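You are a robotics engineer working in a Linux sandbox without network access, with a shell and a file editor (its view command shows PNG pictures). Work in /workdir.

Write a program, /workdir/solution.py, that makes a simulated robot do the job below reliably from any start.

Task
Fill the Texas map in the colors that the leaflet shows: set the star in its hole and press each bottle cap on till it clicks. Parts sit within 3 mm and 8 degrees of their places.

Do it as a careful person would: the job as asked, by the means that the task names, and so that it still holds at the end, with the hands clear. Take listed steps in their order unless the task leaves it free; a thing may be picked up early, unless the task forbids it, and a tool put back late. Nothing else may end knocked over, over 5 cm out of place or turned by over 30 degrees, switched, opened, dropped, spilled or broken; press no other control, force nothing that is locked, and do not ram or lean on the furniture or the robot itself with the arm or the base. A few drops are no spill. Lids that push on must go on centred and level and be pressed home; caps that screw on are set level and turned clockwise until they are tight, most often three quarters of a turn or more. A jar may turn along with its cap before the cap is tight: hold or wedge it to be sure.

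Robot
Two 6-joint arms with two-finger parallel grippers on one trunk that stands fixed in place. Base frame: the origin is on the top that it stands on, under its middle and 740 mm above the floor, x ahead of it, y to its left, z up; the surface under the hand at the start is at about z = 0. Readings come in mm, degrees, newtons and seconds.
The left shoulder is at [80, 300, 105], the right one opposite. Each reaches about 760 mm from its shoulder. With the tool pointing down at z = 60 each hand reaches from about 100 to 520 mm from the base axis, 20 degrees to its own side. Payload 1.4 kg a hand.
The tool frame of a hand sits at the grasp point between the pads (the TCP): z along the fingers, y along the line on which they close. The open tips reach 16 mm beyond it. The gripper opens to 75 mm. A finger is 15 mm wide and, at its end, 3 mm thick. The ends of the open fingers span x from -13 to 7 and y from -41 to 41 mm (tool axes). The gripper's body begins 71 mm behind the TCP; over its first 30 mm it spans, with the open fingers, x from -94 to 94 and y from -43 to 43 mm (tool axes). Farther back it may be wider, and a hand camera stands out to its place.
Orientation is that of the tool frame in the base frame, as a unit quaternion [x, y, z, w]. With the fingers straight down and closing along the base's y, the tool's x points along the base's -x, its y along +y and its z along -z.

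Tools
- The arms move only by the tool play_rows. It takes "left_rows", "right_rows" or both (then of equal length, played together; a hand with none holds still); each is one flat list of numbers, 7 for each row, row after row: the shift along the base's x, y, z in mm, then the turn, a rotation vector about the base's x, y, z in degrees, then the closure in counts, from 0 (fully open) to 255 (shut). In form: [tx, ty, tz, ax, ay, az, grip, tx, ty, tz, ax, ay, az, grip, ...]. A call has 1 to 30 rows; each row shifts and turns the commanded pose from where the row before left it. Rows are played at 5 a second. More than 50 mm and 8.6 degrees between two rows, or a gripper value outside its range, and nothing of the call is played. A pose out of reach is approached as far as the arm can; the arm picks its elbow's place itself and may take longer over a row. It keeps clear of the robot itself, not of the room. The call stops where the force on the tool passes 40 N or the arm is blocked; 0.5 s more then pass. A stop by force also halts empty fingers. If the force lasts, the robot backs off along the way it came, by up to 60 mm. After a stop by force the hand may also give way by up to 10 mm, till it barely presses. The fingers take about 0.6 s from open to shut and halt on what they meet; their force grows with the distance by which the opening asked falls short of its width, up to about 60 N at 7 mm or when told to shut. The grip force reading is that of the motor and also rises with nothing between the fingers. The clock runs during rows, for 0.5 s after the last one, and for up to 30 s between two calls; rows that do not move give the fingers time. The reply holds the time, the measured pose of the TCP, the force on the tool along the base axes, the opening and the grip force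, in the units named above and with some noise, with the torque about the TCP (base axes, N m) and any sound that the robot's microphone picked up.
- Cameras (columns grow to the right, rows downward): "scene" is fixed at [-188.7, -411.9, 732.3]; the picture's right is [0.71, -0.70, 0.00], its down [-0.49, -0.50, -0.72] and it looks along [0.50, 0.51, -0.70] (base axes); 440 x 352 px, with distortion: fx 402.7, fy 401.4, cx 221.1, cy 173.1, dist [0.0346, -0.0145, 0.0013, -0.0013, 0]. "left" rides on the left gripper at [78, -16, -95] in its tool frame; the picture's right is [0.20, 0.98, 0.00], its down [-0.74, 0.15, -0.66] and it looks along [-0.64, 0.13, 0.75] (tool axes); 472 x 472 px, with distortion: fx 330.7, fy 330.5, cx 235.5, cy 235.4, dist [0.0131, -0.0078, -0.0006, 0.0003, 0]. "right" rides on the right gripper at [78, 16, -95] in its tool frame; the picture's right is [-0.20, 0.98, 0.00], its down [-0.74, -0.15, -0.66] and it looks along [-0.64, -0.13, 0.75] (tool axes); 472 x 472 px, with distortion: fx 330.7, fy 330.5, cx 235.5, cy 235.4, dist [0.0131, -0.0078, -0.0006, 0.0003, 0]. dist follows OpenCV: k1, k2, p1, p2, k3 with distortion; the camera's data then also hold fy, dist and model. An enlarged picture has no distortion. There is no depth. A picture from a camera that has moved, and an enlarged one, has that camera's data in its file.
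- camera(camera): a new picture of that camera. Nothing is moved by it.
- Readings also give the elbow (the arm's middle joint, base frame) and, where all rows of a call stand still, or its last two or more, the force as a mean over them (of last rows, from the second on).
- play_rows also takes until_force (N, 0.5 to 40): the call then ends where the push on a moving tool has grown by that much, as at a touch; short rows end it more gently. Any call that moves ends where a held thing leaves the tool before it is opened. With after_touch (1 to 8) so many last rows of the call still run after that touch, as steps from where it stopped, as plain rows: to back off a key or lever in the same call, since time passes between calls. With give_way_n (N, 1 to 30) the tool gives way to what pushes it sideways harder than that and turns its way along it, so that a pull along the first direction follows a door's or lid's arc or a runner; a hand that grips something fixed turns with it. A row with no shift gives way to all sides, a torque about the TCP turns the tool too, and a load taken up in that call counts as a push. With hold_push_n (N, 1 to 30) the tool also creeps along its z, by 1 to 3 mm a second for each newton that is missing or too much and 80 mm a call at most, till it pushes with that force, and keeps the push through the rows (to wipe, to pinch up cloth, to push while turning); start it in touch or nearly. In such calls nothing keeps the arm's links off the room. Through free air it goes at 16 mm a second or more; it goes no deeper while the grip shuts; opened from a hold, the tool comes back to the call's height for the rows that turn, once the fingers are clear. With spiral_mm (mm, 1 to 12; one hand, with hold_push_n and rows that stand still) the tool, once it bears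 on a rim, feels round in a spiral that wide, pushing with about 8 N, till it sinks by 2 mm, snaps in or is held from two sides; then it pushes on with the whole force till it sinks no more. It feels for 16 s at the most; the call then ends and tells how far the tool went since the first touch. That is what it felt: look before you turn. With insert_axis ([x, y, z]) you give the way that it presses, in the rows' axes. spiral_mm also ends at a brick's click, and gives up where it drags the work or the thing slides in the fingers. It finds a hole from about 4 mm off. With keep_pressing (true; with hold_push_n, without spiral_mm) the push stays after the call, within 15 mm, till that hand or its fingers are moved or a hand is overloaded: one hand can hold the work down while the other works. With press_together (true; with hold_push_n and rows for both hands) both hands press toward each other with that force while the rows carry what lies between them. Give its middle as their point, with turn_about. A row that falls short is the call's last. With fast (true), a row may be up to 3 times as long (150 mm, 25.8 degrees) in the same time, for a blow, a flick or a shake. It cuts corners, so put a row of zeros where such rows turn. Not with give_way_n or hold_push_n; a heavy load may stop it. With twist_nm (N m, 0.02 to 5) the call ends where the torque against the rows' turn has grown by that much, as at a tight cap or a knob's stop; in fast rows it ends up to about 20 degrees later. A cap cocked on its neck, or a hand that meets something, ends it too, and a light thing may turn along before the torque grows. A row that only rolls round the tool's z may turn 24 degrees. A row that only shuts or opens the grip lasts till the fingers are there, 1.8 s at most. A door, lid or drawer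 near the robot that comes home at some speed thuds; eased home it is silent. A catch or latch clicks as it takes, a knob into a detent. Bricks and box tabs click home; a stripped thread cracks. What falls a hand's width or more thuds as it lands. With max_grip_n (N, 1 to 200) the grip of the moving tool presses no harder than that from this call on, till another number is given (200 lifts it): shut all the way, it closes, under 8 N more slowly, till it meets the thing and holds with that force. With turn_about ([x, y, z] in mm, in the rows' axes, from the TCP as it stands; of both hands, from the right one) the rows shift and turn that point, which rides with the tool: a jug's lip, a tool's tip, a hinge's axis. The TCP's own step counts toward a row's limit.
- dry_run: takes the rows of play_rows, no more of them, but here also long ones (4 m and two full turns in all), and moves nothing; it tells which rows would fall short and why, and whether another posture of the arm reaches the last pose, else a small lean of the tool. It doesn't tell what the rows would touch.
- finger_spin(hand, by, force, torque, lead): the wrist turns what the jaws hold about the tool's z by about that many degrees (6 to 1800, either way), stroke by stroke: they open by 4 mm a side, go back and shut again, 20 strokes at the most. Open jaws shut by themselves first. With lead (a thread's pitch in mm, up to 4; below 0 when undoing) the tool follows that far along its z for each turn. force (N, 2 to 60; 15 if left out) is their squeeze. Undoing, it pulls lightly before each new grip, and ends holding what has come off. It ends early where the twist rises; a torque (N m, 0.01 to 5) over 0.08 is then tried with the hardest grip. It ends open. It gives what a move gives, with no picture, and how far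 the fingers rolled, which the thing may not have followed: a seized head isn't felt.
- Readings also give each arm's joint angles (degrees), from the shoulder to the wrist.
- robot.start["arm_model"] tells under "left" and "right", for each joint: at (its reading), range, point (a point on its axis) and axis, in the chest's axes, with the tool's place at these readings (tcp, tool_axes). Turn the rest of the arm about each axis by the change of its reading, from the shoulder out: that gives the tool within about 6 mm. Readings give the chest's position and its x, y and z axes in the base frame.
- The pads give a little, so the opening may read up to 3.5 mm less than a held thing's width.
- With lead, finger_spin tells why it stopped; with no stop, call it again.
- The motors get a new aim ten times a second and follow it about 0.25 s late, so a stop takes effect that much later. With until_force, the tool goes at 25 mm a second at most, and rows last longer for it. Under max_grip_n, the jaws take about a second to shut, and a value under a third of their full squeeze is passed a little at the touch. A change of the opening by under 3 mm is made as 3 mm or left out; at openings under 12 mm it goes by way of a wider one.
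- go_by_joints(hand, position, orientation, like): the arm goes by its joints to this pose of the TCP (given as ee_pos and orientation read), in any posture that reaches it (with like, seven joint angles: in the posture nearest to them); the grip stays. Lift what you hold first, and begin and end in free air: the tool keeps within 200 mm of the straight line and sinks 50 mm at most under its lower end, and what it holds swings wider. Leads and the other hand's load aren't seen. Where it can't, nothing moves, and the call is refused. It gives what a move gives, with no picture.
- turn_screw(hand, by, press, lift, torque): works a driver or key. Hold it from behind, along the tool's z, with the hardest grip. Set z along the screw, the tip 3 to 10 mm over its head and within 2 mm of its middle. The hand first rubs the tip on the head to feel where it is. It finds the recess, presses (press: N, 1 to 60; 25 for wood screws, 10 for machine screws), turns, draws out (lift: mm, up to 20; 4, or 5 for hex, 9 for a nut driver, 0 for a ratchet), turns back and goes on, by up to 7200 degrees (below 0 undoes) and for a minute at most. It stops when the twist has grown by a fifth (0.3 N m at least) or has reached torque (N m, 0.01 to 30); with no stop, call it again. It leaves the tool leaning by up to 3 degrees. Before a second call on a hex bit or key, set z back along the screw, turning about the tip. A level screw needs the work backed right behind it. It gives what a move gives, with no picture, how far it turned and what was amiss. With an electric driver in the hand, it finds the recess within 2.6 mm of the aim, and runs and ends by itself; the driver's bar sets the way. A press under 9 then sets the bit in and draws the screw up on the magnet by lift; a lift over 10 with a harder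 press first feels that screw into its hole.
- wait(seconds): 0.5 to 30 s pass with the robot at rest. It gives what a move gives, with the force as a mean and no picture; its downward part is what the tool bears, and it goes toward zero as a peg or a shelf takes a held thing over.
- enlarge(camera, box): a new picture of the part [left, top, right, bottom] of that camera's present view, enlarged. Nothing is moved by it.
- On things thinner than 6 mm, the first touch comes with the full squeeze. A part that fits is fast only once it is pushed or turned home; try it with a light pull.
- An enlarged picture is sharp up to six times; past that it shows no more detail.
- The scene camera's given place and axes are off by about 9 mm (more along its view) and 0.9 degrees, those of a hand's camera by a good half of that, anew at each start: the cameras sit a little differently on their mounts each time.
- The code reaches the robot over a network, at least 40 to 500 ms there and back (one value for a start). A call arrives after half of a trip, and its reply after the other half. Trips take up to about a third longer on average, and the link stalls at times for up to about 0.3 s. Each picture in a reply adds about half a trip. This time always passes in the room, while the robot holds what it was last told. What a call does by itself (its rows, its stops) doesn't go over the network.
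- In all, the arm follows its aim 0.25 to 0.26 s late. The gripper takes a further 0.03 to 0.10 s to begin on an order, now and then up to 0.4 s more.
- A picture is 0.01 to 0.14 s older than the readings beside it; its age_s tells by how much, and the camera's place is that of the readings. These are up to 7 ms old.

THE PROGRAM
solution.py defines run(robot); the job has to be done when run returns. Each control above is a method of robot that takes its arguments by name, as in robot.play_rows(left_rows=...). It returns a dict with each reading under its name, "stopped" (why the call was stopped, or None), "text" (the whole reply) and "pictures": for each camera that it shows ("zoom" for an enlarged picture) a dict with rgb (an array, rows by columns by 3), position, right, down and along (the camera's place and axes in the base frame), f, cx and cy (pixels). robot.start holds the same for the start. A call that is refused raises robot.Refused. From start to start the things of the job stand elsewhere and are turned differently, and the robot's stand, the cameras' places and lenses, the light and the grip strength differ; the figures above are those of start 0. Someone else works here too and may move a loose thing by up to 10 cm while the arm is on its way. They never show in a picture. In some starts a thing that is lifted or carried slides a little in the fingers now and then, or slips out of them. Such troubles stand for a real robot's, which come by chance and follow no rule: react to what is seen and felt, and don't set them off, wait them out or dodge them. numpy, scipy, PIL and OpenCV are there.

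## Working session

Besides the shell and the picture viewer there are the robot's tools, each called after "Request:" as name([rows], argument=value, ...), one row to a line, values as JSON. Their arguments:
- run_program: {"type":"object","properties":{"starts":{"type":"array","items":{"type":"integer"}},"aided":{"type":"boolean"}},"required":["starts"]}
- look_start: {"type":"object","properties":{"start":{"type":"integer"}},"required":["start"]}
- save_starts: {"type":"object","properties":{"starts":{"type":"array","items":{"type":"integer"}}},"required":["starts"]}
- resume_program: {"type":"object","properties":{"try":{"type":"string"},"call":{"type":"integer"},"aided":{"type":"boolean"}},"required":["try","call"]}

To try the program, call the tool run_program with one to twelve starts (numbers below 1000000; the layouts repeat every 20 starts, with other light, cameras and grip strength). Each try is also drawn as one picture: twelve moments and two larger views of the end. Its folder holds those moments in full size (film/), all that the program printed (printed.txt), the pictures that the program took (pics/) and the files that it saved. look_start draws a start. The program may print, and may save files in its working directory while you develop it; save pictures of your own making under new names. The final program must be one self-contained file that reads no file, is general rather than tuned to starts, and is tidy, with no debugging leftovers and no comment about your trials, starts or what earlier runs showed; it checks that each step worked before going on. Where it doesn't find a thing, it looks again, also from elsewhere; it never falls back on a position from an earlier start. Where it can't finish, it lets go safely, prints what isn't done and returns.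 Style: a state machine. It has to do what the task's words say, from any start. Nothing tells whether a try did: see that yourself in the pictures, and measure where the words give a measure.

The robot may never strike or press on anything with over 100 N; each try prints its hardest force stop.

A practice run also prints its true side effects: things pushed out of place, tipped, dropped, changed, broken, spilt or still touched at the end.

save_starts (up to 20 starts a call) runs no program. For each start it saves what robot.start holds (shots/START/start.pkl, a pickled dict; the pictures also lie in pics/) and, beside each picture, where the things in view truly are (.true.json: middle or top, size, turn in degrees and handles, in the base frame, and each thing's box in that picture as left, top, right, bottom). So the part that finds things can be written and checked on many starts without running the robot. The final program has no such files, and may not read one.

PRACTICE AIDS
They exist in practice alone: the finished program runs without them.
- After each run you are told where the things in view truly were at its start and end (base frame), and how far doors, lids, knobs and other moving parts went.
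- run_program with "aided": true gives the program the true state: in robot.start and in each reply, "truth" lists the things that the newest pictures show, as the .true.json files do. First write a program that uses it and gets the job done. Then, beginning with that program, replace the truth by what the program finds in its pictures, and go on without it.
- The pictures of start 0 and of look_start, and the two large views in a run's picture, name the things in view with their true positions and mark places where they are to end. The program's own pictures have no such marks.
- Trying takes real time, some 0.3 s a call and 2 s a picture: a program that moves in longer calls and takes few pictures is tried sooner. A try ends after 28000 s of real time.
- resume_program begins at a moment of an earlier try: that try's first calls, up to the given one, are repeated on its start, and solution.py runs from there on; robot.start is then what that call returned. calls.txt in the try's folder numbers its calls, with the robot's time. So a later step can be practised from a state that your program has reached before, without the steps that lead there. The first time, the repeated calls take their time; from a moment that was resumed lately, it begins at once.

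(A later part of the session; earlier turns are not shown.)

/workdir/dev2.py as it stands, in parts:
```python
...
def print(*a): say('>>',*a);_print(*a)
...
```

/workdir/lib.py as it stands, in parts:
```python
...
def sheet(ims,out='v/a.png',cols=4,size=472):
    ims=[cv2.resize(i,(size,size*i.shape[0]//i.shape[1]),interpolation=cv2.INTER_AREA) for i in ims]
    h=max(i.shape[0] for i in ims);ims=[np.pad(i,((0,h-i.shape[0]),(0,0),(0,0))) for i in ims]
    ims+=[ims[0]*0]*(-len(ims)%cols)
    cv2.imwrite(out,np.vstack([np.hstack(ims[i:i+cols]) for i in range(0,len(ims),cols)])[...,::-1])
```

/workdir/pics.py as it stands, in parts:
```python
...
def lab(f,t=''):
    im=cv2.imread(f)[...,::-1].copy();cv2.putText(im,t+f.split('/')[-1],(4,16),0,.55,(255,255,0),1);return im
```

Request:
run_program(starts=[2002,2010,2013,2019,2003,2006,2017,2018,2004,2014])

```text
start 2002: the program ran to its end; ended at 416 s after 463 calls; force stops 0; side effects: none; picture: runs/031_start2002/film.png
truly, at the start (base frame, mm): texas map board middle [362.0, 3.0, 17.0], turned -92.0 degrees; lone star middle [376.0, -253.0, 22.0], turned -90.0 degrees; red crown cap middle [270.0, 335.0, 20.0], turned -90.0 degrees; blue crown cap middle [270.0, 283.0, 20.0], turned -90.0 degrees; white crown cap middle [270.0, 231.0, 20.0], turned -90.0 degrees; blue crown cap middle [322.0, 335.0, 20.0], turned -90.0 degrees; white crown cap middle [322.0, 283.0, 20.0], turned -90.0 degrees; blue crown cap middle [322.0, 231.0, 20.0], turned -90.0 degrees; red crown cap middle [374.0, 283.0, 20.0], turned -90.0 degrees; white crown cap middle [270.0, -201.0, 20.0], turned -90.0 degrees; blue crown cap middle [270.0, -253.0, 20.0], turned -90.0 degrees; red crown cap middle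 [270.0, -305.0, 20.0], turned -90.0 degrees; blue crown cap middle [322.0, -253.0, 20.0], turned -90.0 degrees; white crown cap middle [322.0, -305.0, 20.0], turned -90.0 degrees; green crown cap middle [374.0, 335.0, 20.0], turned -90.0 degrees; left peg board middle [322.0, 283.0, 10.0], turned -90.0 degrees
truly, at the end (base frame, mm): texas map board middle [362.0, 3.0, 17.0], turned -92.0 degrees; lone star middle [353.0, -19.0, 29.0], turned -20.0 degrees; red crown cap middle [244.0, -40.0, 34.0], turned -169.0 degrees; blue crown cap middle [359.0, 101.0, 34.0], turned -122.0 degrees; white crown cap middle [408.0, -61.0, 34.0], turned -109.0 degrees; blue crown cap middle [479.0, 34.0, 34.0], turned -133.0 degrees; white crown cap middle [415.0, -13.0, 34.0], turned -135.0 degrees; blue crown cap middle [431.0, 36.0, 34.0], turned -109.0 degrees; red crown cap middle [291.0, -29.0, 34.0], turned -146.0 degrees; white crown cap middle [407.0, -109.0, 34.0], turned -87.0 degrees; blue crown cap middle [386.0, 41.0, 34.0], turned -71.0 degrees; red crown cap middle [323.0, -74.0, 34.0], turned -50.0 degrees; blue crown cap middle [342.0, 54.0, 34.0], turned -48.0 degrees; white crown cap middle [358.0, -118.0, 34.0], turned -62.0 degrees; left peg board middle [322.0, 283.0, 10.0], turned -90.0 degrees; right peg board middle [322.0, -253.0, 10.0], turned -90.0 degrees
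set: star 1 of 13
set: blue 2 of 13
set: blue 3 of 13
set: blue 4 of 13
set: blue 5 of 13
set: blue 6 of 13
set: white 7 of 13
set: white 8 of 13
set: white 9 of 13
set: white 10 of 13
set: red 11 of 13
set: red 12 of 13
set: red 13 of 13
done: the star and all caps are set

start 2010: the program ran to its end; ended at 447 s after 481 calls; force stops 0; side effects: none; picture: runs/031_start2010/film.png
truly, at the start (base frame, mm): texas map board middle [371.0, 18.0, 17.0], turned -91.0 degrees; lone star middle [392.0, -183.0, 22.0], turned -34.0 degrees; red crown cap middle [275.0, 335.0, 20.0], turned -95.0 degrees; blue crown cap middle [271.0, 284.0, 20.0], turned -95.0 degrees; white crown cap middle [266.0, 232.0, 20.0], turned -95.0 degrees; blue crown cap middle [327.0, 331.0, 20.0], turned -95.0 degrees; white crown cap middle [323.0, 279.0, 20.0], turned -95.0 degrees; blue crown cap middle [318.0, 227.0, 20.0], turned -95.0 degrees; red crown cap middle [374.0, 275.0, 20.0], turned -95.0 degrees; white crown cap middle [270.0, -201.0, 20.0], turned -90.0 degrees; blue crown cap middle [270.0, -253.0, 20.0], turned -90.0 degrees; red crown cap middle [270.0, -305.0, 20.0], turned -90.0 degrees; blue crown cap middle [322.0, -253.0, 20.0], turned -90.0 degrees; white crown cap middle [322.0, -305.0, 20.0], turned -90.0 degrees; green crown cap middle [379.0, 326.0, 20.0], turned -95.0 degrees; left peg board middle [323.0, 279.0, 10.0], turned -95.0 degrees
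truly, at the end (base frame, mm): texas map board middle [370.0, 18.0, 17.0], turned -91.0 degrees; lone star middle [362.0, -3.0, 29.0], turned -18.0 degrees; red crown cap middle [300.0, -15.0, 34.0], turned -160.0 degrees; blue crown cap middle [486.0, 52.0, 34.0], turned -123.0 degrees; white crown cap middle [423.0, 4.0, 34.0], turned -124.0 degrees; blue crown cap middle [365.0, 117.0, 34.0], turned -136.0 degrees; white crown cap middle [418.0, -44.0, 34.0], turned -135.0 degrees; blue crown cap middle [439.0, 53.0, 34.0], turned -113.0 degrees; red crown cap middle [254.0, -27.0, 34.0], turned -147.0 degrees; white crown cap middle [418.0, -92.0, 34.0], turned -84.0 degrees; blue crown cap middle [349.0, 69.0, 34.0], turned -46.0 degrees; red crown cap middle [333.0, -60.0, 34.0], turned -46.0 degrees; blue crown cap middle [393.0, 57.0, 34.0], turned -58.0 degrees; white crown cap middle [369.0, -102.0, 34.0], turned -59.0 degrees; green crown cap middle [379.0, 326.0, 20.0], turned -95.0 degrees; right peg board middle [322.0, -253.0, 10.0], turned -90.0 degrees
set: star 1 of 13
set: blue 2 of 13
set: blue 3 of 13
set: blue 4 of 13
set: blue 5 of 13
set: blue 6 of 13
set: white 7 of 13
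set: white 8 of 13
set: white 9 of 13
set: white 10 of 13
set: red 11 of 13
set: red 12 of 13
set: red 13 of 13
done: the star and all caps are set

start 2013: the program ran to its end; ended at 474 s after 441 calls; force stops 0; side effects: none; picture: runs/031_start2013/film.png
truly, at the start (base frame, mm): texas map board middle [287.0, 17.0, 17.0], turned -169.0 degrees; lone star middle [417.0, -299.0, 17.0], turned -26.0 degrees; red crown cap middle [270.0, 335.0, 20.0], turned -90.0 degrees; blue crown cap middle [270.0, 283.0, 20.0], turned -90.0 degrees; white crown cap middle [270.0, 231.0, 20.0], turned -90.0 degrees; blue crown cap middle [322.0, 335.0, 20.0], turned -90.0 degrees; white crown cap middle [322.0, 283.0, 20.0], turned -90.0 degrees; blue crown cap middle [322.0, 231.0, 20.0], turned -90.0 degrees; red crown cap middle [374.0, 283.0, 20.0], turned -90.0 degrees; white crown cap middle [270.0, -201.0, 20.0], turned -90.0 degrees; blue crown cap middle [270.0, -253.0, 20.0], turned -90.0 degrees; red crown cap middle [270.0, -305.0, 20.0], turned -90.0 degrees; blue crown cap middle [322.0, -253.0, 20.0], turned -90.0 degrees; white crown cap middle [322.0, -305.0, 20.0], turned -90.0 degrees; green crown cap middle [374.0, 335.0, 20.0], turned -90.0 degrees; left peg board middle [322.0, 283.0, 10.0], turned -90.0 degrees
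truly, at the end (base frame, mm): texas map board middle [288.0, 17.0, 17.0], turned -169.0 degrees; lone star middle [261.0, 22.0, 29.0], turned 47.0 degrees; red crown cap middle [219.0, 122.0, 34.0], turned -151.0 degrees; blue crown cap middle [383.0, 42.0, 34.0], turned -127.0 degrees; white crown cap middle [169.0, -6.0, 34.0], turned -139.0 degrees; blue crown cap middle [330.0, 3.0, 34.0], turned -150.0 degrees; white crown cap middle [189.0, -52.0, 34.0], turned -115.0 degrees; blue crown cap middle [333.0, 48.0, 34.0], turned -116.0 degrees; red crown cap middle [241.0, 79.0, 34.0], turned -140.0 degrees; white crown cap middle [284.0, -38.0, 34.0], turned -68.0 degrees; blue crown cap middle [344.0, -90.0, 34.0], turned -67.0 degrees; red crown cap middle [204.0, 37.0, 34.0], turned -19.0 degrees; blue crown cap middle [335.0, -43.0, 34.0], turned -54.0 degrees; white crown cap middle [236.0, -43.0, 34.0], turned -32.0 degrees; green crown cap middle [374.0, 335.0, 20.0], turned -90.0 degrees; right peg board middle [322.0, -253.0, 10.0], turned -90.0 degrees
set: star 1 of 13
set: blue 2 of 13
set: blue 3 of 13
set: blue 4 of 13
set: blue 5 of 13
set: blue 6 of 13
set: white 7 of 13
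set: white 8 of 13
set: white 9 of 13
set: white 10 of 13
set: red 11 of 13
set: red 12 of 13
set: red 13 of 13
done: the star and all caps are set

start 2019: the program ran to its end; ended at 413 s after 417 calls; force stops 0; side effects: none; picture: runs/031_start2019/film.png
truly, at the start (base frame, mm): texas map board middle [263.0, -37.0, 17.0], turned 174.0 degrees; lone star middle [371.0, -340.0, 15.0], turned -40.0 degrees; red crown cap middle [228.0, 295.0, 20.0], turned -94.0 degrees; blue crown cap middle [224.0, 243.0, 20.0], turned -94.0 degrees; white crown cap middle [220.0, 192.0, 20.0], turned -94.0 degrees; blue crown cap middle [280.0, 291.0, 20.0], turned -94.0 degrees; white crown cap middle [276.0, 239.0, 20.0], turned -94.0 degrees; blue crown cap middle [272.0, 188.0, 20.0], turned -94.0 degrees; red crown cap middle [328.0, 235.0, 20.0], turned -94.0 degrees; white crown cap middle [220.0, -251.0, 20.0], turned -90.0 degrees; blue crown cap middle [220.0, -303.0, 20.0], turned -90.0 degrees; red crown cap middle [220.0, -355.0, 20.0], turned -90.0 degrees; blue crown cap middle [272.0, -303.0, 20.0], turned -90.0 degrees; white crown cap middle [272.0, -355.0, 20.0], turned -90.0 degrees; green crown cap middle [332.0, 287.0, 20.0], turned -94.0 degrees; green crown cap middle [272.0, -251.0, 20.0], turned -90.0 degrees
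truly, at the end (base frame, mm): texas map board middle [264.0, -38.0, 17.0], turned 174.0 degrees; lone star middle [241.0, -25.0, 29.0], turned 30.0 degrees; red crown cap middle [229.0, 82.0, 34.0], turned -161.0 degrees; blue crown cap middle [300.0, -64.0, 34.0], turned -146.0 degrees; white crown cap middle [143.0, -25.0, 34.0], turned -137.0 degrees; blue crown cap middle [316.0, -21.0, 34.0], turned -147.0 degrees; white crown cap middle [149.0, -75.0, 34.0], turned -162.0 degrees; blue crown cap middle [362.0, -42.0, 34.0], turned -125.0 degrees; red crown cap middle [237.0, 35.0, 34.0], turned -137.0 degrees; white crown cap middle [244.0, -89.0, 34.0], turned -37.0 degrees; blue crown cap middle [286.0, -157.0, 34.0], turned -36.0 degrees; red crown cap middle [189.0, 6.0, 34.0], turned 10.0 degrees; blue crown cap middle [292.0, -109.0, 34.0], turned -48.0 degrees; white crown cap middle [197.0, -80.0, 34.0], turned -25.0 degrees; green crown cap middle [332.0, 287.0, 20.0], turned -94.0 degrees; right peg board middle [272.0, -303.0, 10.0], turned -90.0 degrees
set: star 1 of 13
set: blue 2 of 13
set: blue 3 of 13
set: blue 4 of 13
set: blue 5 of 13
set: blue 6 of 13
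set: white 7 of 13
set: white 8 of 13
set: white 9 of 13
set: white 10 of 13
set: red 11 of 13
set: red 12 of 13
set: red 13 of 13
done: the star and all caps are set

start 2003: the program ran to its end; ended at 507 s after 488 calls; force stops 0; side effects: none; picture: runs/031_start2003/film.png
truly, at the start (base frame, mm): texas map board middle [250.0, -20.0, 17.0], turned -90.0 degrees; red crown cap middle [170.0, 285.0, 20.0], turned -90.0 degrees; blue crown cap middle [170.0, 233.0, 20.0], turned -90.0 degrees; white crown cap middle [170.0, 181.0, 20.0], turned -90.0 degrees; blue crown cap middle [222.0, 285.0, 20.0], turned -90.0 degrees; white crown cap middle [222.0, 233.0, 20.0], turned -90.0 degrees; blue crown cap middle [222.0, 181.0, 20.0], turned -90.0 degrees; red crown cap middle [274.0, 233.0, 20.0], turned -90.0 degrees; blue crown cap middle [170.0, -303.0, 20.0], turned -90.0 degrees; red crown cap middle [170.0, -355.0, 20.0], turned -90.0 degrees; blue crown cap middle [222.0, -303.0, 20.0], turned -90.0 degrees; white crown cap middle [222.0, -355.0, 20.0], turned -90.0 degrees; green crown cap middle [274.0, 285.0, 20.0], turned -90.0 degrees; right peg board middle [222.0, -303.0, 10.0], turned -90.0 degrees; left peg board middle [222.0, 233.0, 10.0], turned -90.0 degrees; cap map leaflet middle [528.0, 50.0, 133.0], turned -92.0 degrees
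truly, at the end (base frame, mm): texas map board middle [250.0, -21.0, 17.0], turned -90.0 degrees; lone star middle [240.0, -43.0, 29.0], turned 54.0 degrees; red crown cap middle [179.0, -55.0, 34.0], turned 121.0 degrees; blue crown cap middle [366.0, 14.0, 34.0], turned -131.0 degrees; white crown cap middle [303.0, -35.0, 34.0], turned -117.0 degrees; blue crown cap middle [244.0, 77.0, 34.0], turned -167.0 degrees; white crown cap middle [298.0, -83.0, 34.0], turned -143.0 degrees; blue crown cap middle [318.0, 14.0, 34.0], turned -107.0 degrees; red crown cap middle [133.0, -67.0, 34.0], turned -155.0 degrees; white crown cap middle [297.0, -131.0, 34.0], turned -130.0 degrees; blue crown cap middle [272.0, 18.0, 34.0], turned 72.0 degrees; red crown cap middle [213.0, -99.0, 34.0], turned 25.0 degrees; blue crown cap middle [228.0, 29.0, 34.0], turned -11.0 degrees; white crown cap middle [249.0, -142.0, 34.0], turned -21.0 degrees; green crown cap middle [274.0, 285.0, 20.0], turned -90.0 degrees; right peg board middle [222.0, -303.0, 10.0], turned -90.0 degrees
setback in approach: the star is not where it was
set: star 1 of 13
set: blue 2 of 13
set: blue 3 of 13
set: blue 4 of 13
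set: blue 5 of 13
set: blue 6 of 13
set: white 7 of 13
set: white 8 of 13
set: white 9 of 13
set: white 10 of 13
set: red 11 of 13
set: red 12 of 13
set: red 13 of 13
done: the star and all caps are set

start 2006: the program ran to its end; ended at 412 s after 423 calls; force stops 0; side effects: none; picture: runs/031_start2006/film.png
truly, at the start (base frame, mm): texas map board middle [305.0, -13.0, 17.0], turned 91.0 degrees; lone star middle [340.0, -354.0, 22.0], turned -138.0 degrees; red crown cap middle [220.0, 285.0, 20.0], turned -90.0 degrees; blue crown cap middle [220.0, 233.0, 20.0], turned -90.0 degrees; white crown cap middle [220.0, 181.0, 20.0], turned -90.0 degrees; blue crown cap middle [272.0, 285.0, 20.0], turned -90.0 degrees; white crown cap middle [272.0, 233.0, 20.0], turned -90.0 degrees; blue crown cap middle [272.0, 181.0, 20.0], turned -90.0 degrees; red crown cap middle [324.0, 233.0, 20.0], turned -90.0 degrees; white crown cap middle [220.0, -251.0, 20.0], turned -90.0 degrees; blue crown cap middle [220.0, -303.0, 20.0], turned -90.0 degrees; red crown cap middle [220.0, -355.0, 20.0], turned -90.0 degrees; blue crown cap middle [272.0, -303.0, 20.0], turned -90.0 degrees; white crown cap middle [272.0, -355.0, 20.0], turned -90.0 degrees; green crown cap middle [324.0, 285.0, 20.0], turned -90.0 degrees; green crown cap middle [272.0, -251.0, 20.0], turned -90.0 degrees
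truly, at the end (base frame, mm): texas map board middle [305.0, -13.0, 17.0], turned 91.0 degrees; lone star middle [314.0, 9.0, 29.0], turned -125.0 degrees; red crown cap middle [340.0, 66.0, 34.0], turned -145.0 degrees; blue crown cap middle [189.0, -50.0, 34.0], turned -144.0 degrees; white crown cap middle [255.0, 96.0, 34.0], turned -97.0 degrees; blue crown cap middle [237.0, -50.0, 34.0], turned -156.0 degrees; white crown cap middle [303.0, 108.0, 34.0], turned -108.0 degrees; blue crown cap middle [283.0, -53.0, 34.0], turned -110.0 degrees; red crown cap middle [420.0, 36.0, 34.0], turned -121.0 degrees; white crown cap middle [251.0, 0.0, 34.0], turned -36.0 degrees; blue crown cap middle [328.0, -63.0, 34.0], turned -23.0 degrees; red crown cap middle [374.0, 22.0, 34.0], turned -1.0 degrees; blue crown cap middle [313.0, -111.0, 34.0], turned -48.0 degrees; white crown cap middle [255.0, 48.0, 34.0], turned -13.0 degrees; green crown cap middle [324.0, 285.0, 20.0], turned -90.0 degrees; right peg board middle [272.0, -303.0, 10.0], turned -90.0 degrees
set: star 1 of 13
set: blue 2 of 13
set: blue 3 of 13
set: blue 4 of 13
set: blue 5 of 13
set: blue 6 of 13
set: white 7 of 13
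set: white 8 of 13
set: white 9 of 13
set: white 10 of 13
set: red 11 of 13
set: red 12 of 13
set: red 13 of 13
done: the star and all caps are set

start 2017: the program ran to its end; ended at 436 s after 457 calls; force stops 0; side effects: none; picture: runs/031_start2017/film.png
truly, at the start (base frame, mm): texas map board middle [293.0, 114.0, 17.0], turned -84.0 degrees; lone star middle [363.0, -130.0, 18.0], turned -159.0 degrees; red crown cap middle [215.0, 439.0, 20.0], turned -86.0 degrees; blue crown cap middle [219.0, 387.0, 20.0], turned -86.0 degrees; blue crown cap middle [267.0, 443.0, 20.0], turned -86.0 degrees; white crown cap middle [270.0, 391.0, 20.0], turned -86.0 degrees; red crown cap middle [322.0, 394.0, 20.0], turned -86.0 degrees; white crown cap middle [220.0, -101.0, 20.0], turned -90.0 degrees; blue crown cap middle [220.0, -153.0, 20.0], turned -90.0 degrees; red crown cap middle [220.0, -205.0, 20.0], turned -90.0 degrees; blue crown cap middle [272.0, -153.0, 20.0], turned -90.0 degrees; white crown cap middle [272.0, -205.0, 20.0], turned -90.0 degrees; green crown cap middle [319.0, 446.0, 20.0], turned -86.0 degrees; left peg board middle [270.0, 391.0, 10.0], turned -86.0 degrees; right peg board middle [272.0, -153.0, 10.0], turned -90.0 degrees; cap map leaflet middle [577.0, 108.0, 133.0], turned -91.0 degrees
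truly, at the end (base frame, mm): texas map board middle [201.0, 105.0, 17.0], turned -82.0 degrees; lone star middle [198.0, 81.0, 29.0], turned -82.0 degrees; red crown cap middle [136.0, 61.0, 34.0], turned 159.0 degrees; blue crown cap middle [181.0, 201.0, 34.0], turned -131.0 degrees; white crown cap middle [258.0, 51.0, 34.0], turned -178.0 degrees; blue crown cap middle [263.0, 150.0, 34.0], turned -155.0 degrees; white crown cap middle [256.0, 99.0, 34.0], turned -155.0 degrees; blue crown cap middle [217.0, 147.0, 34.0], turned -141.0 degrees; red crown cap middle [93.0, 42.0, 34.0], turned 170.0 degrees; white crown cap middle [264.0, 3.0, 34.0], turned -86.0 degrees; blue crown cap middle [311.0, 157.0, 34.0], turned -97.0 degrees; red crown cap middle [176.0, 22.0, 34.0], turned -49.0 degrees; blue crown cap middle [172.0, 152.0, 34.0], turned -50.0 degrees; white crown cap middle [218.0, -15.0, 34.0], turned -49.0 degrees; left peg board middle [270.0, 391.0, 10.0], turned -86.0 degrees; right peg board middle [272.0, -153.0, 10.0], turned -90.0 degrees
setback in carry: stopped in row 6 (right hand): the held thing left the tool; the commanded pose is now the measured one
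set: star 1 of 13
set: blue 2 of 13
setback in align: the map is not where it was
setback in align: the map is not where it was
set: blue 3 of 13
set: blue 4 of 13
set: blue 5 of 13
set: blue 6 of 13
set: white 7 of 13
set: white 8 of 13
set: white 9 of 13
set: white 10 of 13
set: red 11 of 13
set: red 12 of 13
set: red 13 of 13
done: the star and all caps are set

start 2018: the program ran to its end; ended at 511 s after 501 calls; force stops 0; side effects: none; picture: runs/031_start2018/film.png
truly, at the start (base frame, mm): texas map board middle [315.0, -23.0, 17.0], turned -93.0 degrees; lone star middle [365.0, -328.0, 18.0], turned 140.0 degrees; blue crown cap middle [220.0, 233.0, 20.0], turned -90.0 degrees; white crown cap middle [220.0, 181.0, 20.0], turned -90.0 degrees; white crown cap middle [272.0, 233.0, 20.0], turned -90.0 degrees; blue crown cap middle [272.0, 181.0, 20.0], turned -90.0 degrees; red crown cap middle [324.0, 233.0, 20.0], turned -90.0 degrees; white crown cap middle [220.0, -251.0, 20.0], turned -90.0 degrees; blue crown cap middle [220.0, -303.0, 20.0], turned -90.0 degrees; red crown cap middle [220.0, -355.0, 20.0], turned -90.0 degrees; blue crown cap middle [272.0, -303.0, 20.0], turned -90.0 degrees; white crown cap middle [272.0, -355.0, 20.0], turned -90.0 degrees; green crown cap middle [324.0, 285.0, 20.0], turned -90.0 degrees; green crown cap middle [272.0, -251.0, 20.0], turned -90.0 degrees; right peg board middle [272.0, -303.0, 10.0], turned -90.0 degrees; left peg board middle [272.0, 233.0, 10.0], turned -90.0 degrees
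truly, at the end (base frame, mm): texas map board middle [315.0, -23.0, 17.0], turned -93.0 degrees; lone star middle [306.0, -48.0, 29.0], turned -165.0 degrees; red crown cap middle [243.0, -54.0, 34.0], turned -158.0 degrees; blue crown cap middle [339.0, 15.0, 34.0], turned -124.0 degrees; white crown cap middle [368.0, -40.0, 34.0], turned -101.0 degrees; blue crown cap middle [314.0, 75.0, 34.0], turned -134.0 degrees; white crown cap middle [360.0, -87.0, 34.0], turned -122.0 degrees; blue crown cap middle [296.0, 28.0, 34.0], turned -107.0 degrees; red crown cap middle [197.0, -64.0, 34.0], turned -148.0 degrees; white crown cap middle [358.0, -135.0, 34.0], turned -63.0 degrees; blue crown cap middle [385.0, 9.0, 34.0], turned -26.0 degrees; red crown cap middle [275.0, -99.0, 34.0], turned -16.0 degrees; blue crown cap middle [433.0, 6.0, 34.0], turned -51.0 degrees; white crown cap middle [309.0, -144.0, 34.0], turned -51.0 degrees; right peg board middle [272.0, -303.0, 10.0], turned -90.0 degrees; left peg board middle [272.0, 233.0, 10.0], turned -90.0 degrees
set: star 1 of 13
set: blue 2 of 13
setback in enter: no cap is seen in the fingers
setback in align: no cap is seen in the fingers
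set: blue 3 of 13
set: blue 4 of 13
set: blue 5 of 13
set: blue 6 of 13
set: white 7 of 13
set: white 8 of 13
set: white 9 of 13
set: white 10 of 13
set: red 11 of 13
set: red 12 of 13
set: red 13 of 13
done: the star and all caps are set

start 2004: the program ran to its end; ended at 440 s after 446 calls; force stops 0; side effects: none; picture: runs/031_start2004/film.png
truly, at the start (base frame, mm): texas map board middle [364.0, 2.0, 17.0], turned -88.0 degrees; lone star middle [402.0, -264.0, 22.0], turned 128.0 degrees; red crown cap middle [275.0, 339.0, 20.0], turned -93.0 degrees; blue crown cap middle [273.0, 287.0, 20.0], turned -93.0 degrees; white crown cap middle [270.0, 235.0, 20.0], turned -93.0 degrees; blue crown cap middle [327.0, 337.0, 20.0], turned -93.0 degrees; white crown cap middle [324.0, 285.0, 20.0], turned -93.0 degrees; blue crown cap middle [322.0, 233.0, 20.0], turned -93.0 degrees; red crown cap middle [376.0, 282.0, 20.0], turned -93.0 degrees; white crown cap middle [273.0, -212.0, 20.0], turned -84.0 degrees; blue crown cap middle [278.0, -263.0, 20.0], turned -84.0 degrees; red crown cap middle [283.0, -315.0, 20.0], turned -84.0 degrees; blue crown cap middle [330.0, -258.0, 20.0], turned -84.0 degrees; white crown cap middle [335.0, -310.0, 20.0], turned -84.0 degrees; green crown cap middle [379.0, 334.0, 20.0], turned -93.0 degrees; left peg board middle [324.0, 285.0, 10.0], turned -93.0 degrees
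truly, at the end (base frame, mm): texas map board middle [365.0, 2.0, 17.0], turned -88.0 degrees; lone star middle [357.0, -24.0, 29.0], turned -160.0 degrees; red crown cap middle [296.0, -34.0, 34.0], turned -157.0 degrees; blue crown cap middle [480.0, 41.0, 34.0], turned -120.0 degrees; white crown cap middle [418.0, -11.0, 34.0], turned -121.0 degrees; blue crown cap middle [355.0, 100.0, 34.0], turned -144.0 degrees; white crown cap middle [415.0, -59.0, 34.0], turned -132.0 degrees; blue crown cap middle [432.0, 39.0, 34.0], turned -121.0 degrees; red crown cap middle [250.0, -49.0, 34.0], turned -155.0 degrees; white crown cap middle [416.0, -106.0, 34.0], turned -76.0 degrees; blue crown cap middle [386.0, 42.0, 34.0], turned -50.0 degrees; red crown cap middle [331.0, -78.0, 34.0], turned -40.0 degrees; blue crown cap middle [341.0, 52.0, 34.0], turned -38.0 degrees; white crown cap middle [368.0, -119.0, 34.0], turned -52.0 degrees; green crown cap middle [379.0, 334.0, 20.0], turned -93.0 degrees; left peg board middle [324.0, 285.0, 10.0], turned -93.0 degrees
set: star 1 of 13
set: blue 2 of 13
set: blue 3 of 13
setback in align: the map is not where it was
set: blue 4 of 13
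set: blue 5 of 13
set: blue 6 of 13
set: white 7 of 13
set: white 8 of 13
set: white 9 of 13
set: white 10 of 13
set: red 11 of 13
set: red 12 of 13
set: red 13 of 13
done: the star and all caps are set

start 2014: the program ran to its end; ended at 401 s after 411 calls; force stops 0; side effects: none; picture: runs/031_start2014/film.png
truly, at the start (base frame, mm): texas map board middle [346.0, -18.0, 17.0], turned -91.0 degrees; lone star middle [399.0, -286.0, 22.0], turned -73.0 degrees; red crown cap middle [261.0, 291.0, 20.0], turned -89.0 degrees; blue crown cap middle [261.0, 239.0, 20.0], turned -89.0 degrees; white crown cap middle [262.0, 187.0, 20.0], turned -89.0 degrees; blue crown cap middle [313.0, 292.0, 20.0], turned -89.0 degrees; white crown cap middle [313.0, 240.0, 20.0], turned -89.0 degrees; blue crown cap middle [314.0, 188.0, 20.0], turned -89.0 degrees; red crown cap middle [365.0, 240.0, 20.0], turned -89.0 degrees; white crown cap middle [270.0, -251.0, 20.0], turned -90.0 degrees; blue crown cap middle [270.0, -303.0, 20.0], turned -90.0 degrees; red crown cap middle [270.0, -355.0, 20.0], turned -90.0 degrees; blue crown cap middle [322.0, -303.0, 20.0], turned -90.0 degrees; white crown cap middle [322.0, -355.0, 20.0], turned -90.0 degrees; green crown cap middle [365.0, 292.0, 20.0], turned -89.0 degrees; green crown cap middle [322.0, -251.0, 20.0], turned -90.0 degrees
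truly, at the end (base frame, mm): texas map board middle [346.0, -18.0, 17.0], turned -91.0 degrees; lone star middle [338.0, -40.0, 29.0], turned -19.0 degrees; red crown cap middle [229.0, -64.0, 34.0], turned -158.0 degrees; blue crown cap middle [341.0, 80.0, 34.0], turned -120.0 degrees; white crown cap middle [399.0, -33.0, 34.0], turned -106.0 degrees; blue crown cap middle [415.0, 16.0, 34.0], turned -132.0 degrees; white crown cap middle [394.0, -81.0, 34.0], turned -120.0 degrees; blue crown cap middle [463.0, 15.0, 34.0], turned -94.0 degrees; red crown cap middle [276.0, -52.0, 34.0], turned -131.0 degrees; white crown cap middle [393.0, -129.0, 34.0], turned -71.0 degrees; blue crown cap middle [369.0, 21.0, 34.0], turned -48.0 degrees; red crown cap middle [309.0, -96.0, 34.0], turned -35.0 degrees; blue crown cap middle [325.0, 32.0, 34.0], turned -37.0 degrees; white crown cap middle [344.0, -139.0, 34.0], turned -48.0 degrees; green crown cap middle [365.0, 292.0, 20.0], turned -89.0 degrees; right peg board middle [322.0, -303.0, 10.0], turned -90.0 degrees
set: star 1 of 13
set: blue 2 of 13
set: blue 3 of 13
set: blue 4 of 13
set: blue 5 of 13
set: blue 6 of 13
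set: white 7 of 13
set: white 8 of 13
set: white 9 of 13
set: white 10 of 13
set: red 11 of 13
set: red 12 of 13
set: red 13 of 13
done: the star and all caps are set
```

```bash
cd /workdir && md5sum solution.py && wc -l solution.py && ls runs | tail -15 && ls runs/031_start2017 runs/031_start2017/film && cat runs/031_start2017/printed.txt && cat runs/031_start2003/printed.txt && cat pics.py
```

```text
d292f8a40121fe0a4f5f69c444c0768c  solution.py
1621 solution.py
030_start1015
030_start1016
030_start1017
030_start1018
030_start1019
031_start2002
031_start2003
031_start2004
031_start2006
031_start2010
031_start2013
031_start2014
031_start2017
031_start2018
031_start2019
runs/031_start2017:
calls.txt
film
film.png
pics
printed.txt
solution.py

runs/031_start2017/film:
00_0s.png
01_20s.png
02_38s.png
03_68s.png
04_92s.png
05_119s.png
06_151s.png
07_189s.png
08_233s.png
09_303s.png
10_375s.png
11_436s.png
setback in carry: stopped in row 6 (right hand): the held thing left the tool; the commanded pose is now the measured one
set: star 1 of 13
set: blue 2 of 13
setback in align: the map is not where it was
setback in align: the map is not where it was
set: blue 3 of 13
set: blue 4 of 13
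set: blue 5 of 13
set: blue 6 of 13
set: white 7 of 13
set: white 8 of 13
set: white 9 of 13
set: white 10 of 13
set: red 11 of 13
set: red 12 of 13
set: red 13 of 13
done: the star and all caps are set
setback in approach: the star is not where it was
set: star 1 of 13
set: blue 2 of 13
set: blue 3 of 13
set: blue 4 of 13
set: blue 5 of 13
set: blue 6 of 13
set: white 7 of 13
set: white 8 of 13
set: white 9 of 13
set: white 10 of 13
set: red 11 of 13
set: red 12 of 13
set: red 13 of 13
done: the star and all caps are set
from lib import *
import sys
def files(run): return sorted(glob.glob(f'runs/{run}/pics/*.png'),key=lambda f:int(f.split('/')[-1].split('_')[0]))
def lab(f,t=''):
    im=cv2.imread(f)[...,::-1].copy();cv2.putText(im,t+f.split('/')[-1],(4,16),0,.55,(255,255,0),1);return im
```

View /workdir/runs/031_start2017/film.png

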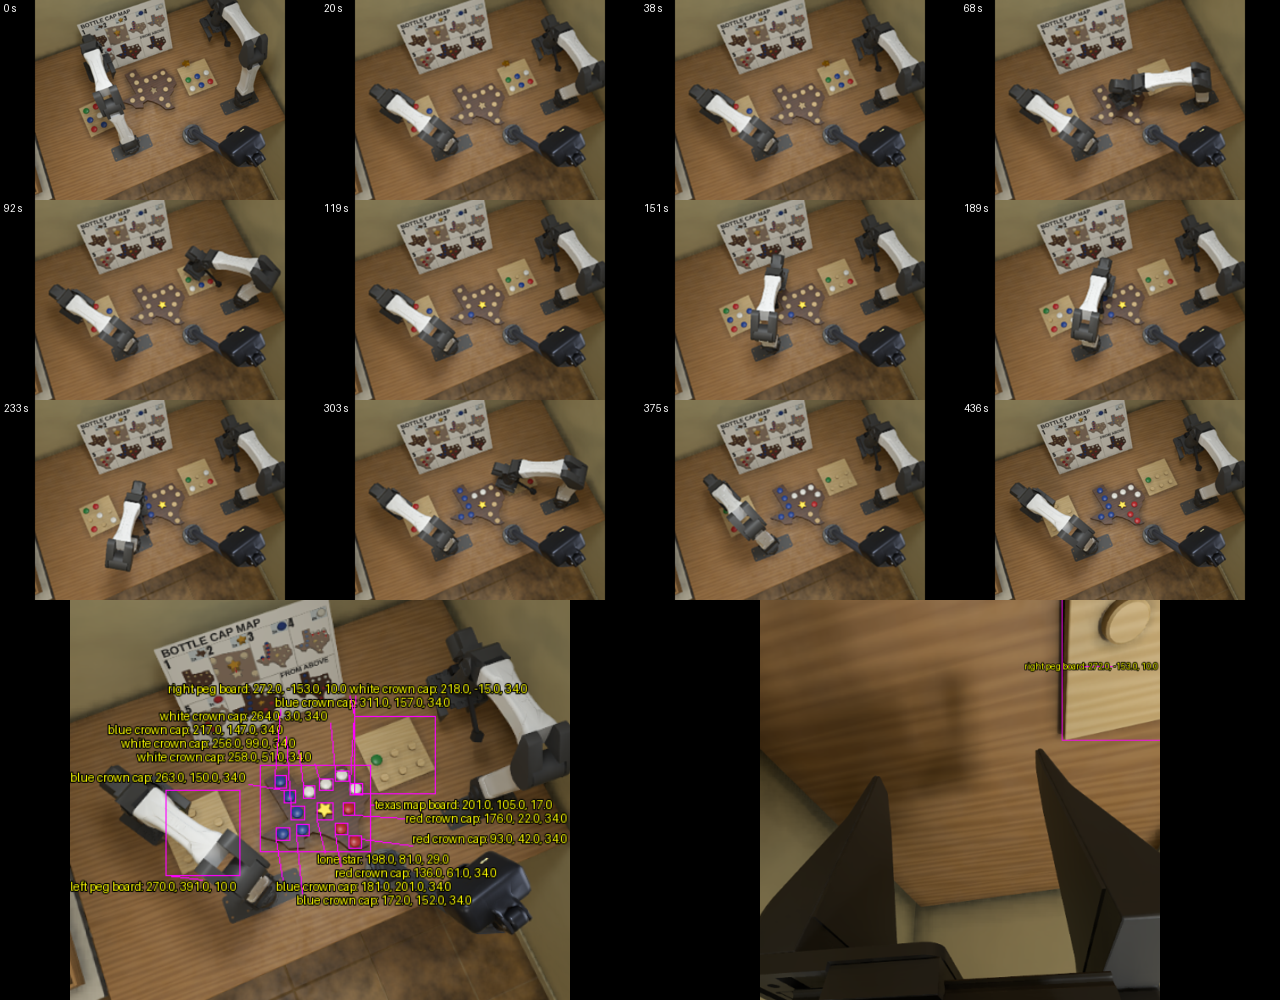

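View /workdir/runs/031_start2003/film.png

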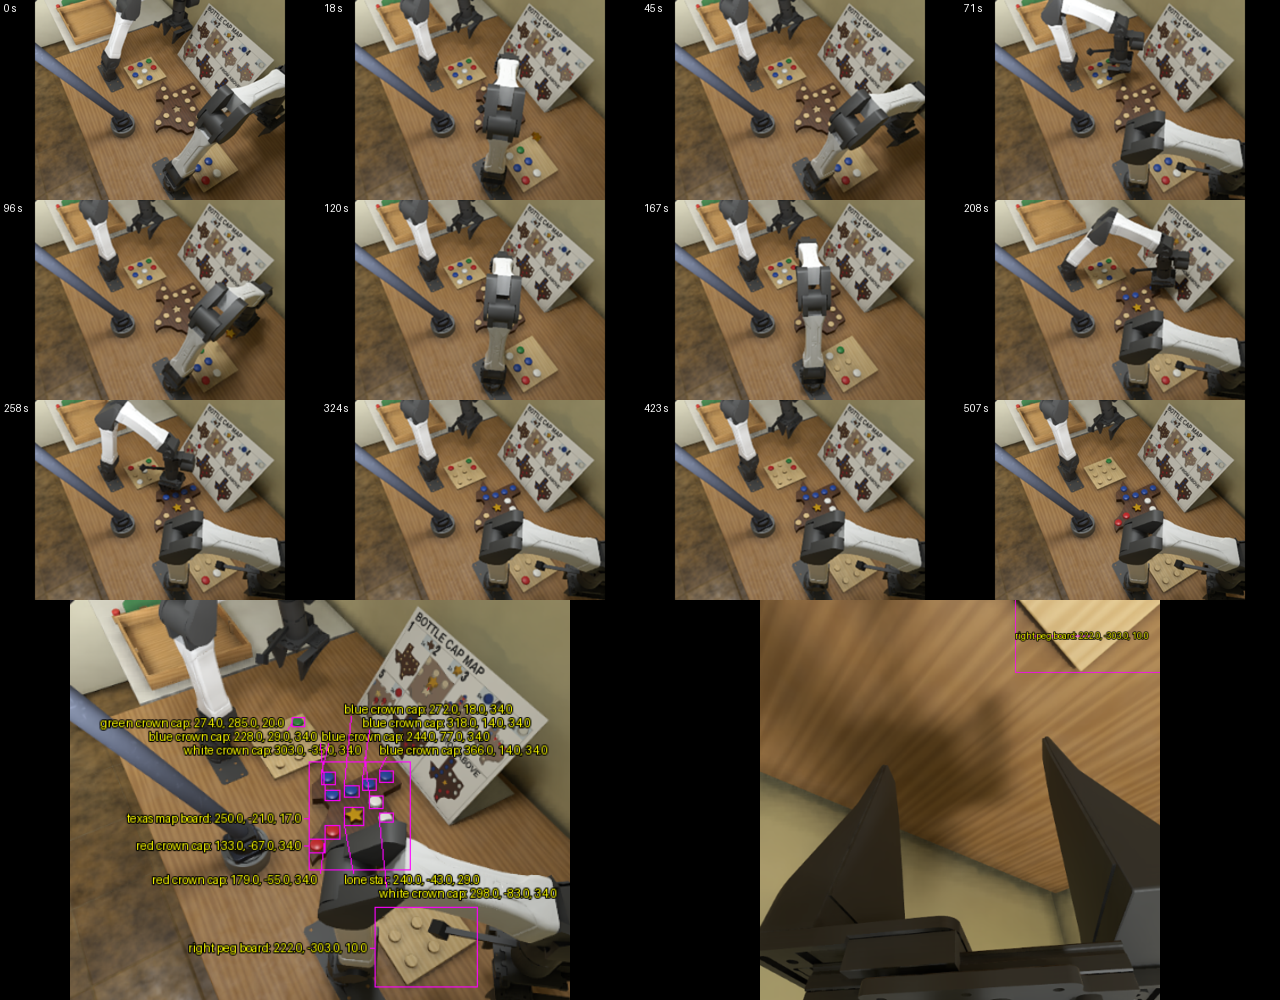

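```bash
cd /workdir && cat lib.py | head -40; ls runs/031_start2017/pics | grep png | head -80 | tr '\n' ' '; echo; cut -c1-170 runs/031_start2017/calls.txt | sed -n 1,140p | awk '{print $1,$2,$3,$4,$5,$6}' | tr '\n' ';' | cut -c1-6000
```

```text
import glob
for _f in sorted(glob.glob('/workdir/src/[a-y]_*.py')): exec(compile(open(_f).read(),_f,'exec'))
import pickle,json,time
np.set_printoptions(precision=2,suppress=True,linewidth=220)
def truth(s):
    th={}
    for c in ['scene','left','right']:
        for t in json.load(open(f'shots/{s}/pics/000_{c}.true.json'))['things']: th[(t['name'],tuple(t['centre']))]=t
    return list(th.values())
def draw(view,outline,P,col=(0,255,0),im=None,k=1):
    if im is None:
        im=np.clip((np.clip(view.image,0,255)/255)**.75*270,0,255).astype('u1'); im[view.hidden>0]=im[view.hidden>0]*.6+[0,0,60]
        if k!=1: im=cv2.resize(im,None,fx=k,fy=k,interpolation=cv2.INTER_CUBIC)
    t=outline(apply(inv(P),view.camera[:3,3]))
    for u in view.project(t[:,:3],P): cv2.circle(im,tuple(np.rint(((u+.5)*k-.5)*4).astype(int)),4,col,-1,cv2.LINE_AA,2)
    return im
def sheet(ims,out='v/a.png',cols=4,size=472):
    ims=[cv2.resize(i,(size,size*i.shape[0]//i.shape[1]),interpolation=cv2.INTER_AREA) for i in ims]
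    h=max(i.shape[0] for i in ims);ims=[np.pad(i,((0,h-i.shape[0]),(0,0),(0,0))) for i in ims]
    ims+=[ims[0]*0]*(-len(ims)%cols)
    cv2.imwrite(out,np.vstack([np.hstack(ims[i:i+cols]) for i in range(0,len(ims),cols)])[...,::-1])
000_left.png 000_right.png 000_scene.png 001_scene.png 004_left.png 007_left.png 011_right.png 013_right.png 016_scene.png 019_right.png 022_right.png 024_right.png 029_left.png 031_left.png 036_zoom.png 039_zoom.png 043_zoom.png 051_right.png 055_zoom.png 057_zoom.png 060_zoom.png 065_right.png 066_zoom.png 070_right.png 071_zoom.png 073_right.png 074_zoom.png 077_right.png 078_zoom.png 081_right.png 082_zoom.png 083_right.png 084_zoom.png 087_right.png 088_zoom.png 091_right.png 092_zoom.png 096_zoom.png 098_zoom.png 100_zoom.png 105_zoom.png 107_zoom.png 112_right.png 113_zoom.png 118_right.png 119_zoom.png 123_right.png 124_zoom.png 127_right.png 128_zoom.png 133_right.png 134_zoom.png 140_zoom.png 142_zoom.png 144_zoom.png 146_zoom.png 151_left.png 155_left.png 157_left.png 160_left.png 163_left.png 164_zoom.png 167_left.png 168_zoom.png 170_left.png 171_zoom.png 177_left.png 178_zoom.png 181_zoom.png 183_zoom.png 188_zoom.png 192_left.png 193_zoom.png 198_left.png 199_zoom.png 203_left.png 204_zoom.png 206_left.png 207_zoom.png 213_left.png 
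1 0.1 s camera  ;2 1.9 s play_rows  ;3 4.6 s play_rows  ;4 4.7 s camera  ;5 6.4 s play_rows  ;6 6.5 s camera  ;7 9.6 s play_rows  ;8 13.8 s play_rows  ;9 13.9 s camera  ;10 16.0 s play_rows  ;11 16.1 s camera  ;12 20.0 s play_rows  ;13 20.1 s camera  ;14 21.4 s play_rows  ;15 24.3 s play_rows  ;16 24.3 s camera  ;17 27.0 s play_rows  ;18 27.1 s camera  ;19 29.1 s play_rows  ;20 29.2 s camera  ;21 31.8 s play_rows  ;22 32.6 s play_rows  ;23 34.4 s play_rows  ;24 34.4 s camera  ;25 36.4 s play_rows  ;26 36.5 s camera  ;27 37.8 s play_rows  ;28 38.8 s play_rows  ;29 41.5 s play_rows  ;30 41.5 s enlarge  ;31 43.4 s play_rows  ;32 43.5 s enlarge  ;33 44.5 s play_rows  ;34 45.5 s play_rows  ;35 46.5 s play_rows  ;36 46.6 s enlarge  ;37 48.2 s play_rows  ;38 50.5 s play_rows  ;39 51.5 s play_rows  ;40 52.5 s play_rows  ;41 53.7 s play_rows  ;42 55.5 s play_rows  ;43 55.5 s camera  ;44 56.9 s play_rows  ;45 58.4 s play_rows  ;46 58.5 s enlarge  ;47 60.4 s play_rows  ;48 60.4 s enlarge  ;49 61.5 s play_rows  ;50 61.6 s enlarge  ;51 63.4 s play_rows  ;52 65.2 s play_rows  ;53 68.2 s play_rows  ;54 68.3 s camera  ;55 68.5 s enlarge  ;56 69.9 s play_rows  ;57 70.9 s play_rows  ;58 71.9 s play_rows  ;59 72.0 s camera  ;60 72.1 s enlarge  ;61 73.2 s play_rows  ;62 73.2 s camera  ;63 73.4 s enlarge  ;64 74.8 s play_rows  ;65 74.9 s camera  ;66 75.1 s enlarge  ;67 76.1 s play_rows  ;68 77.5 s play_rows  ;69 77.6 s camera  ;70 77.8 s enlarge  ;71 77.9 s camera  ;72 78.0 s enlarge  ;73 79.1 s play_rows  ;74 79.2 s camera  ;75 79.3 s enlarge  ;76 80.4 s play_rows  ;77 81.8 s play_rows  ;78 81.8 s camera  ;79 82.0 s enlarge  ;80 83.6 s play_rows  ;81 86.7 s play_rows  ;82 86.8 s enlarge  ;83 88.7 s play_rows  ;84 88.7 s enlarge  ;85 89.8 s play_rows  ;86 89.9 s enlarge  ;87 90.9 s play_rows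  ;88 91.9 s play_rows  ;89 92.9 s play_rows  ;90 93.0 s enlarge  ;91 94.0 s play_rows  ;92 94.1 s enlarge  ;93 95.5 s play_rows  ;94 97.1 s play_rows  ;95 100.5 s play_rows  ;96 100.6 s camera  ;97 100.8 s enlarge  ;98 102.0 s play_rows  ;99 103.0 s play_rows  ;100 104.0 s play_rows  ;101 104.1 s camera  ;102 104.2 s enlarge  ;103 105.3 s play_rows  ;104 106.2 s play_rows  ;105 107.2 s play_rows  ;106 107.3 s camera  ;107 107.5 s enlarge  ;108 108.9 s play_rows  ;109 109.0 s camera  ;110 109.1 s enlarge  ;111 110.4 s play_rows  ;112 111.6 s play_rows  ;113 112.5 s play_rows  ;114 113.9 s play_rows  ;115 114.0 s camera  ;116 114.2 s enlarge  ;117 118.9 s play_rows  ;118 119.8 s play_rows  ;119 126.2 s play_rows  ;120 126.3 s enlarge  ;121 129.7 s play_rows  ;122 129.7 s enlarge  ;123 131.4 s play_rows  ;124 131.5 s enlarge  ;125 132.5 s play_rows  ;126 132.6 s enlarge  ;127 134.0 s play_rows  ;128 135.6 s play_rows  ;129 139.0 s play_rows  ;130 139.1 s camera  ;131 140.3 s play_rows  ;132 142.6 s play_rows  ;133 142.6 s camera  ;134 144.8 s play_rows  ;135 144.8 s camera  ;136 146.1 s play_rows  ;137 148.3 s play_rows  ;138 148.4 s camera  ;139 150.6 s play_rows  ;140 150.7 s camera  ;
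```

```bash
cd /workdir && ls runs/031_start2003/pics | grep png | head -40 | tr '\n' ' '
```

```text
000_left.png 000_right.png 000_scene.png 001_scene.png 005_left.png 007_left.png 011_right.png 014_right.png 016_scene.png 019_right.png 024_left.png 027_left.png 031_right.png 033_right.png 035_right.png 038_right.png 040_right.png 042_right.png 046_zoom.png 050_right.png 052_scene.png 054_right.png 058_left.png 060_left.png 064_right.png 066_right.png 069_right.png 071_right.png 073_right.png 076_right.png 079_zoom.png 082_zoom.png 086_zoom.png 091_right.png 092_zoom.png 097_right.png 098_zoom.png 100_right.png 101_zoom.png 106_right.png 
```

```bash
cd /workdir && cat > /tmp/a.py <<'E'
from pics import *
fs=sorted(glob.glob('runs/031_start2017/film/*.png'))
ims=[lab(f,'2017 ') for f in fs[3:9]]
print(ims[0].shape)
sheet(ims,'v/a.png',3,520)
fs=sorted(glob.glob('runs/031_start2003/film/*.png'))
ims=[lab(f,'2003 ') for f in fs[0:5]]
for n in ['011_right','014_right','019_right','031_right','033_right','035_right','066_right']:
    ims.append(lab(f'runs/031_start2003/pics/{n}.png'))
sheet(ims,'v/b.png',4,400)
E
PYTHONPATH=. python /tmp/a.py
```

```text
Traceback (most recent call last):
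  File "/tmp/a.py", line 1, in <module>
    from pics import *
  File "/workdir/pics.py", line 1, in <module>
    from lib import *
  File "/workdir/lib.py", line 2, in <module>
    for _f in sorted(glob.glob('/workdir/src/[a-y]_*.py')): exec(compile(open(_f).read(),_f,'exec'))
                                                            ~~~~^^^^^^^^^^^^^^^^^^^^^^^^^^^^^^^^^^^^
  File "/workdir/src/a_base.py", line 15, in <module>
    import cv2
ModuleNotFoundError: No module named 'cv2'
```

```bash
cd /workdir && echo "PYTHONPATH=$PYTHONPATH" && python - < /tmp/a.py
```

```text
(400, 640, 3)
```

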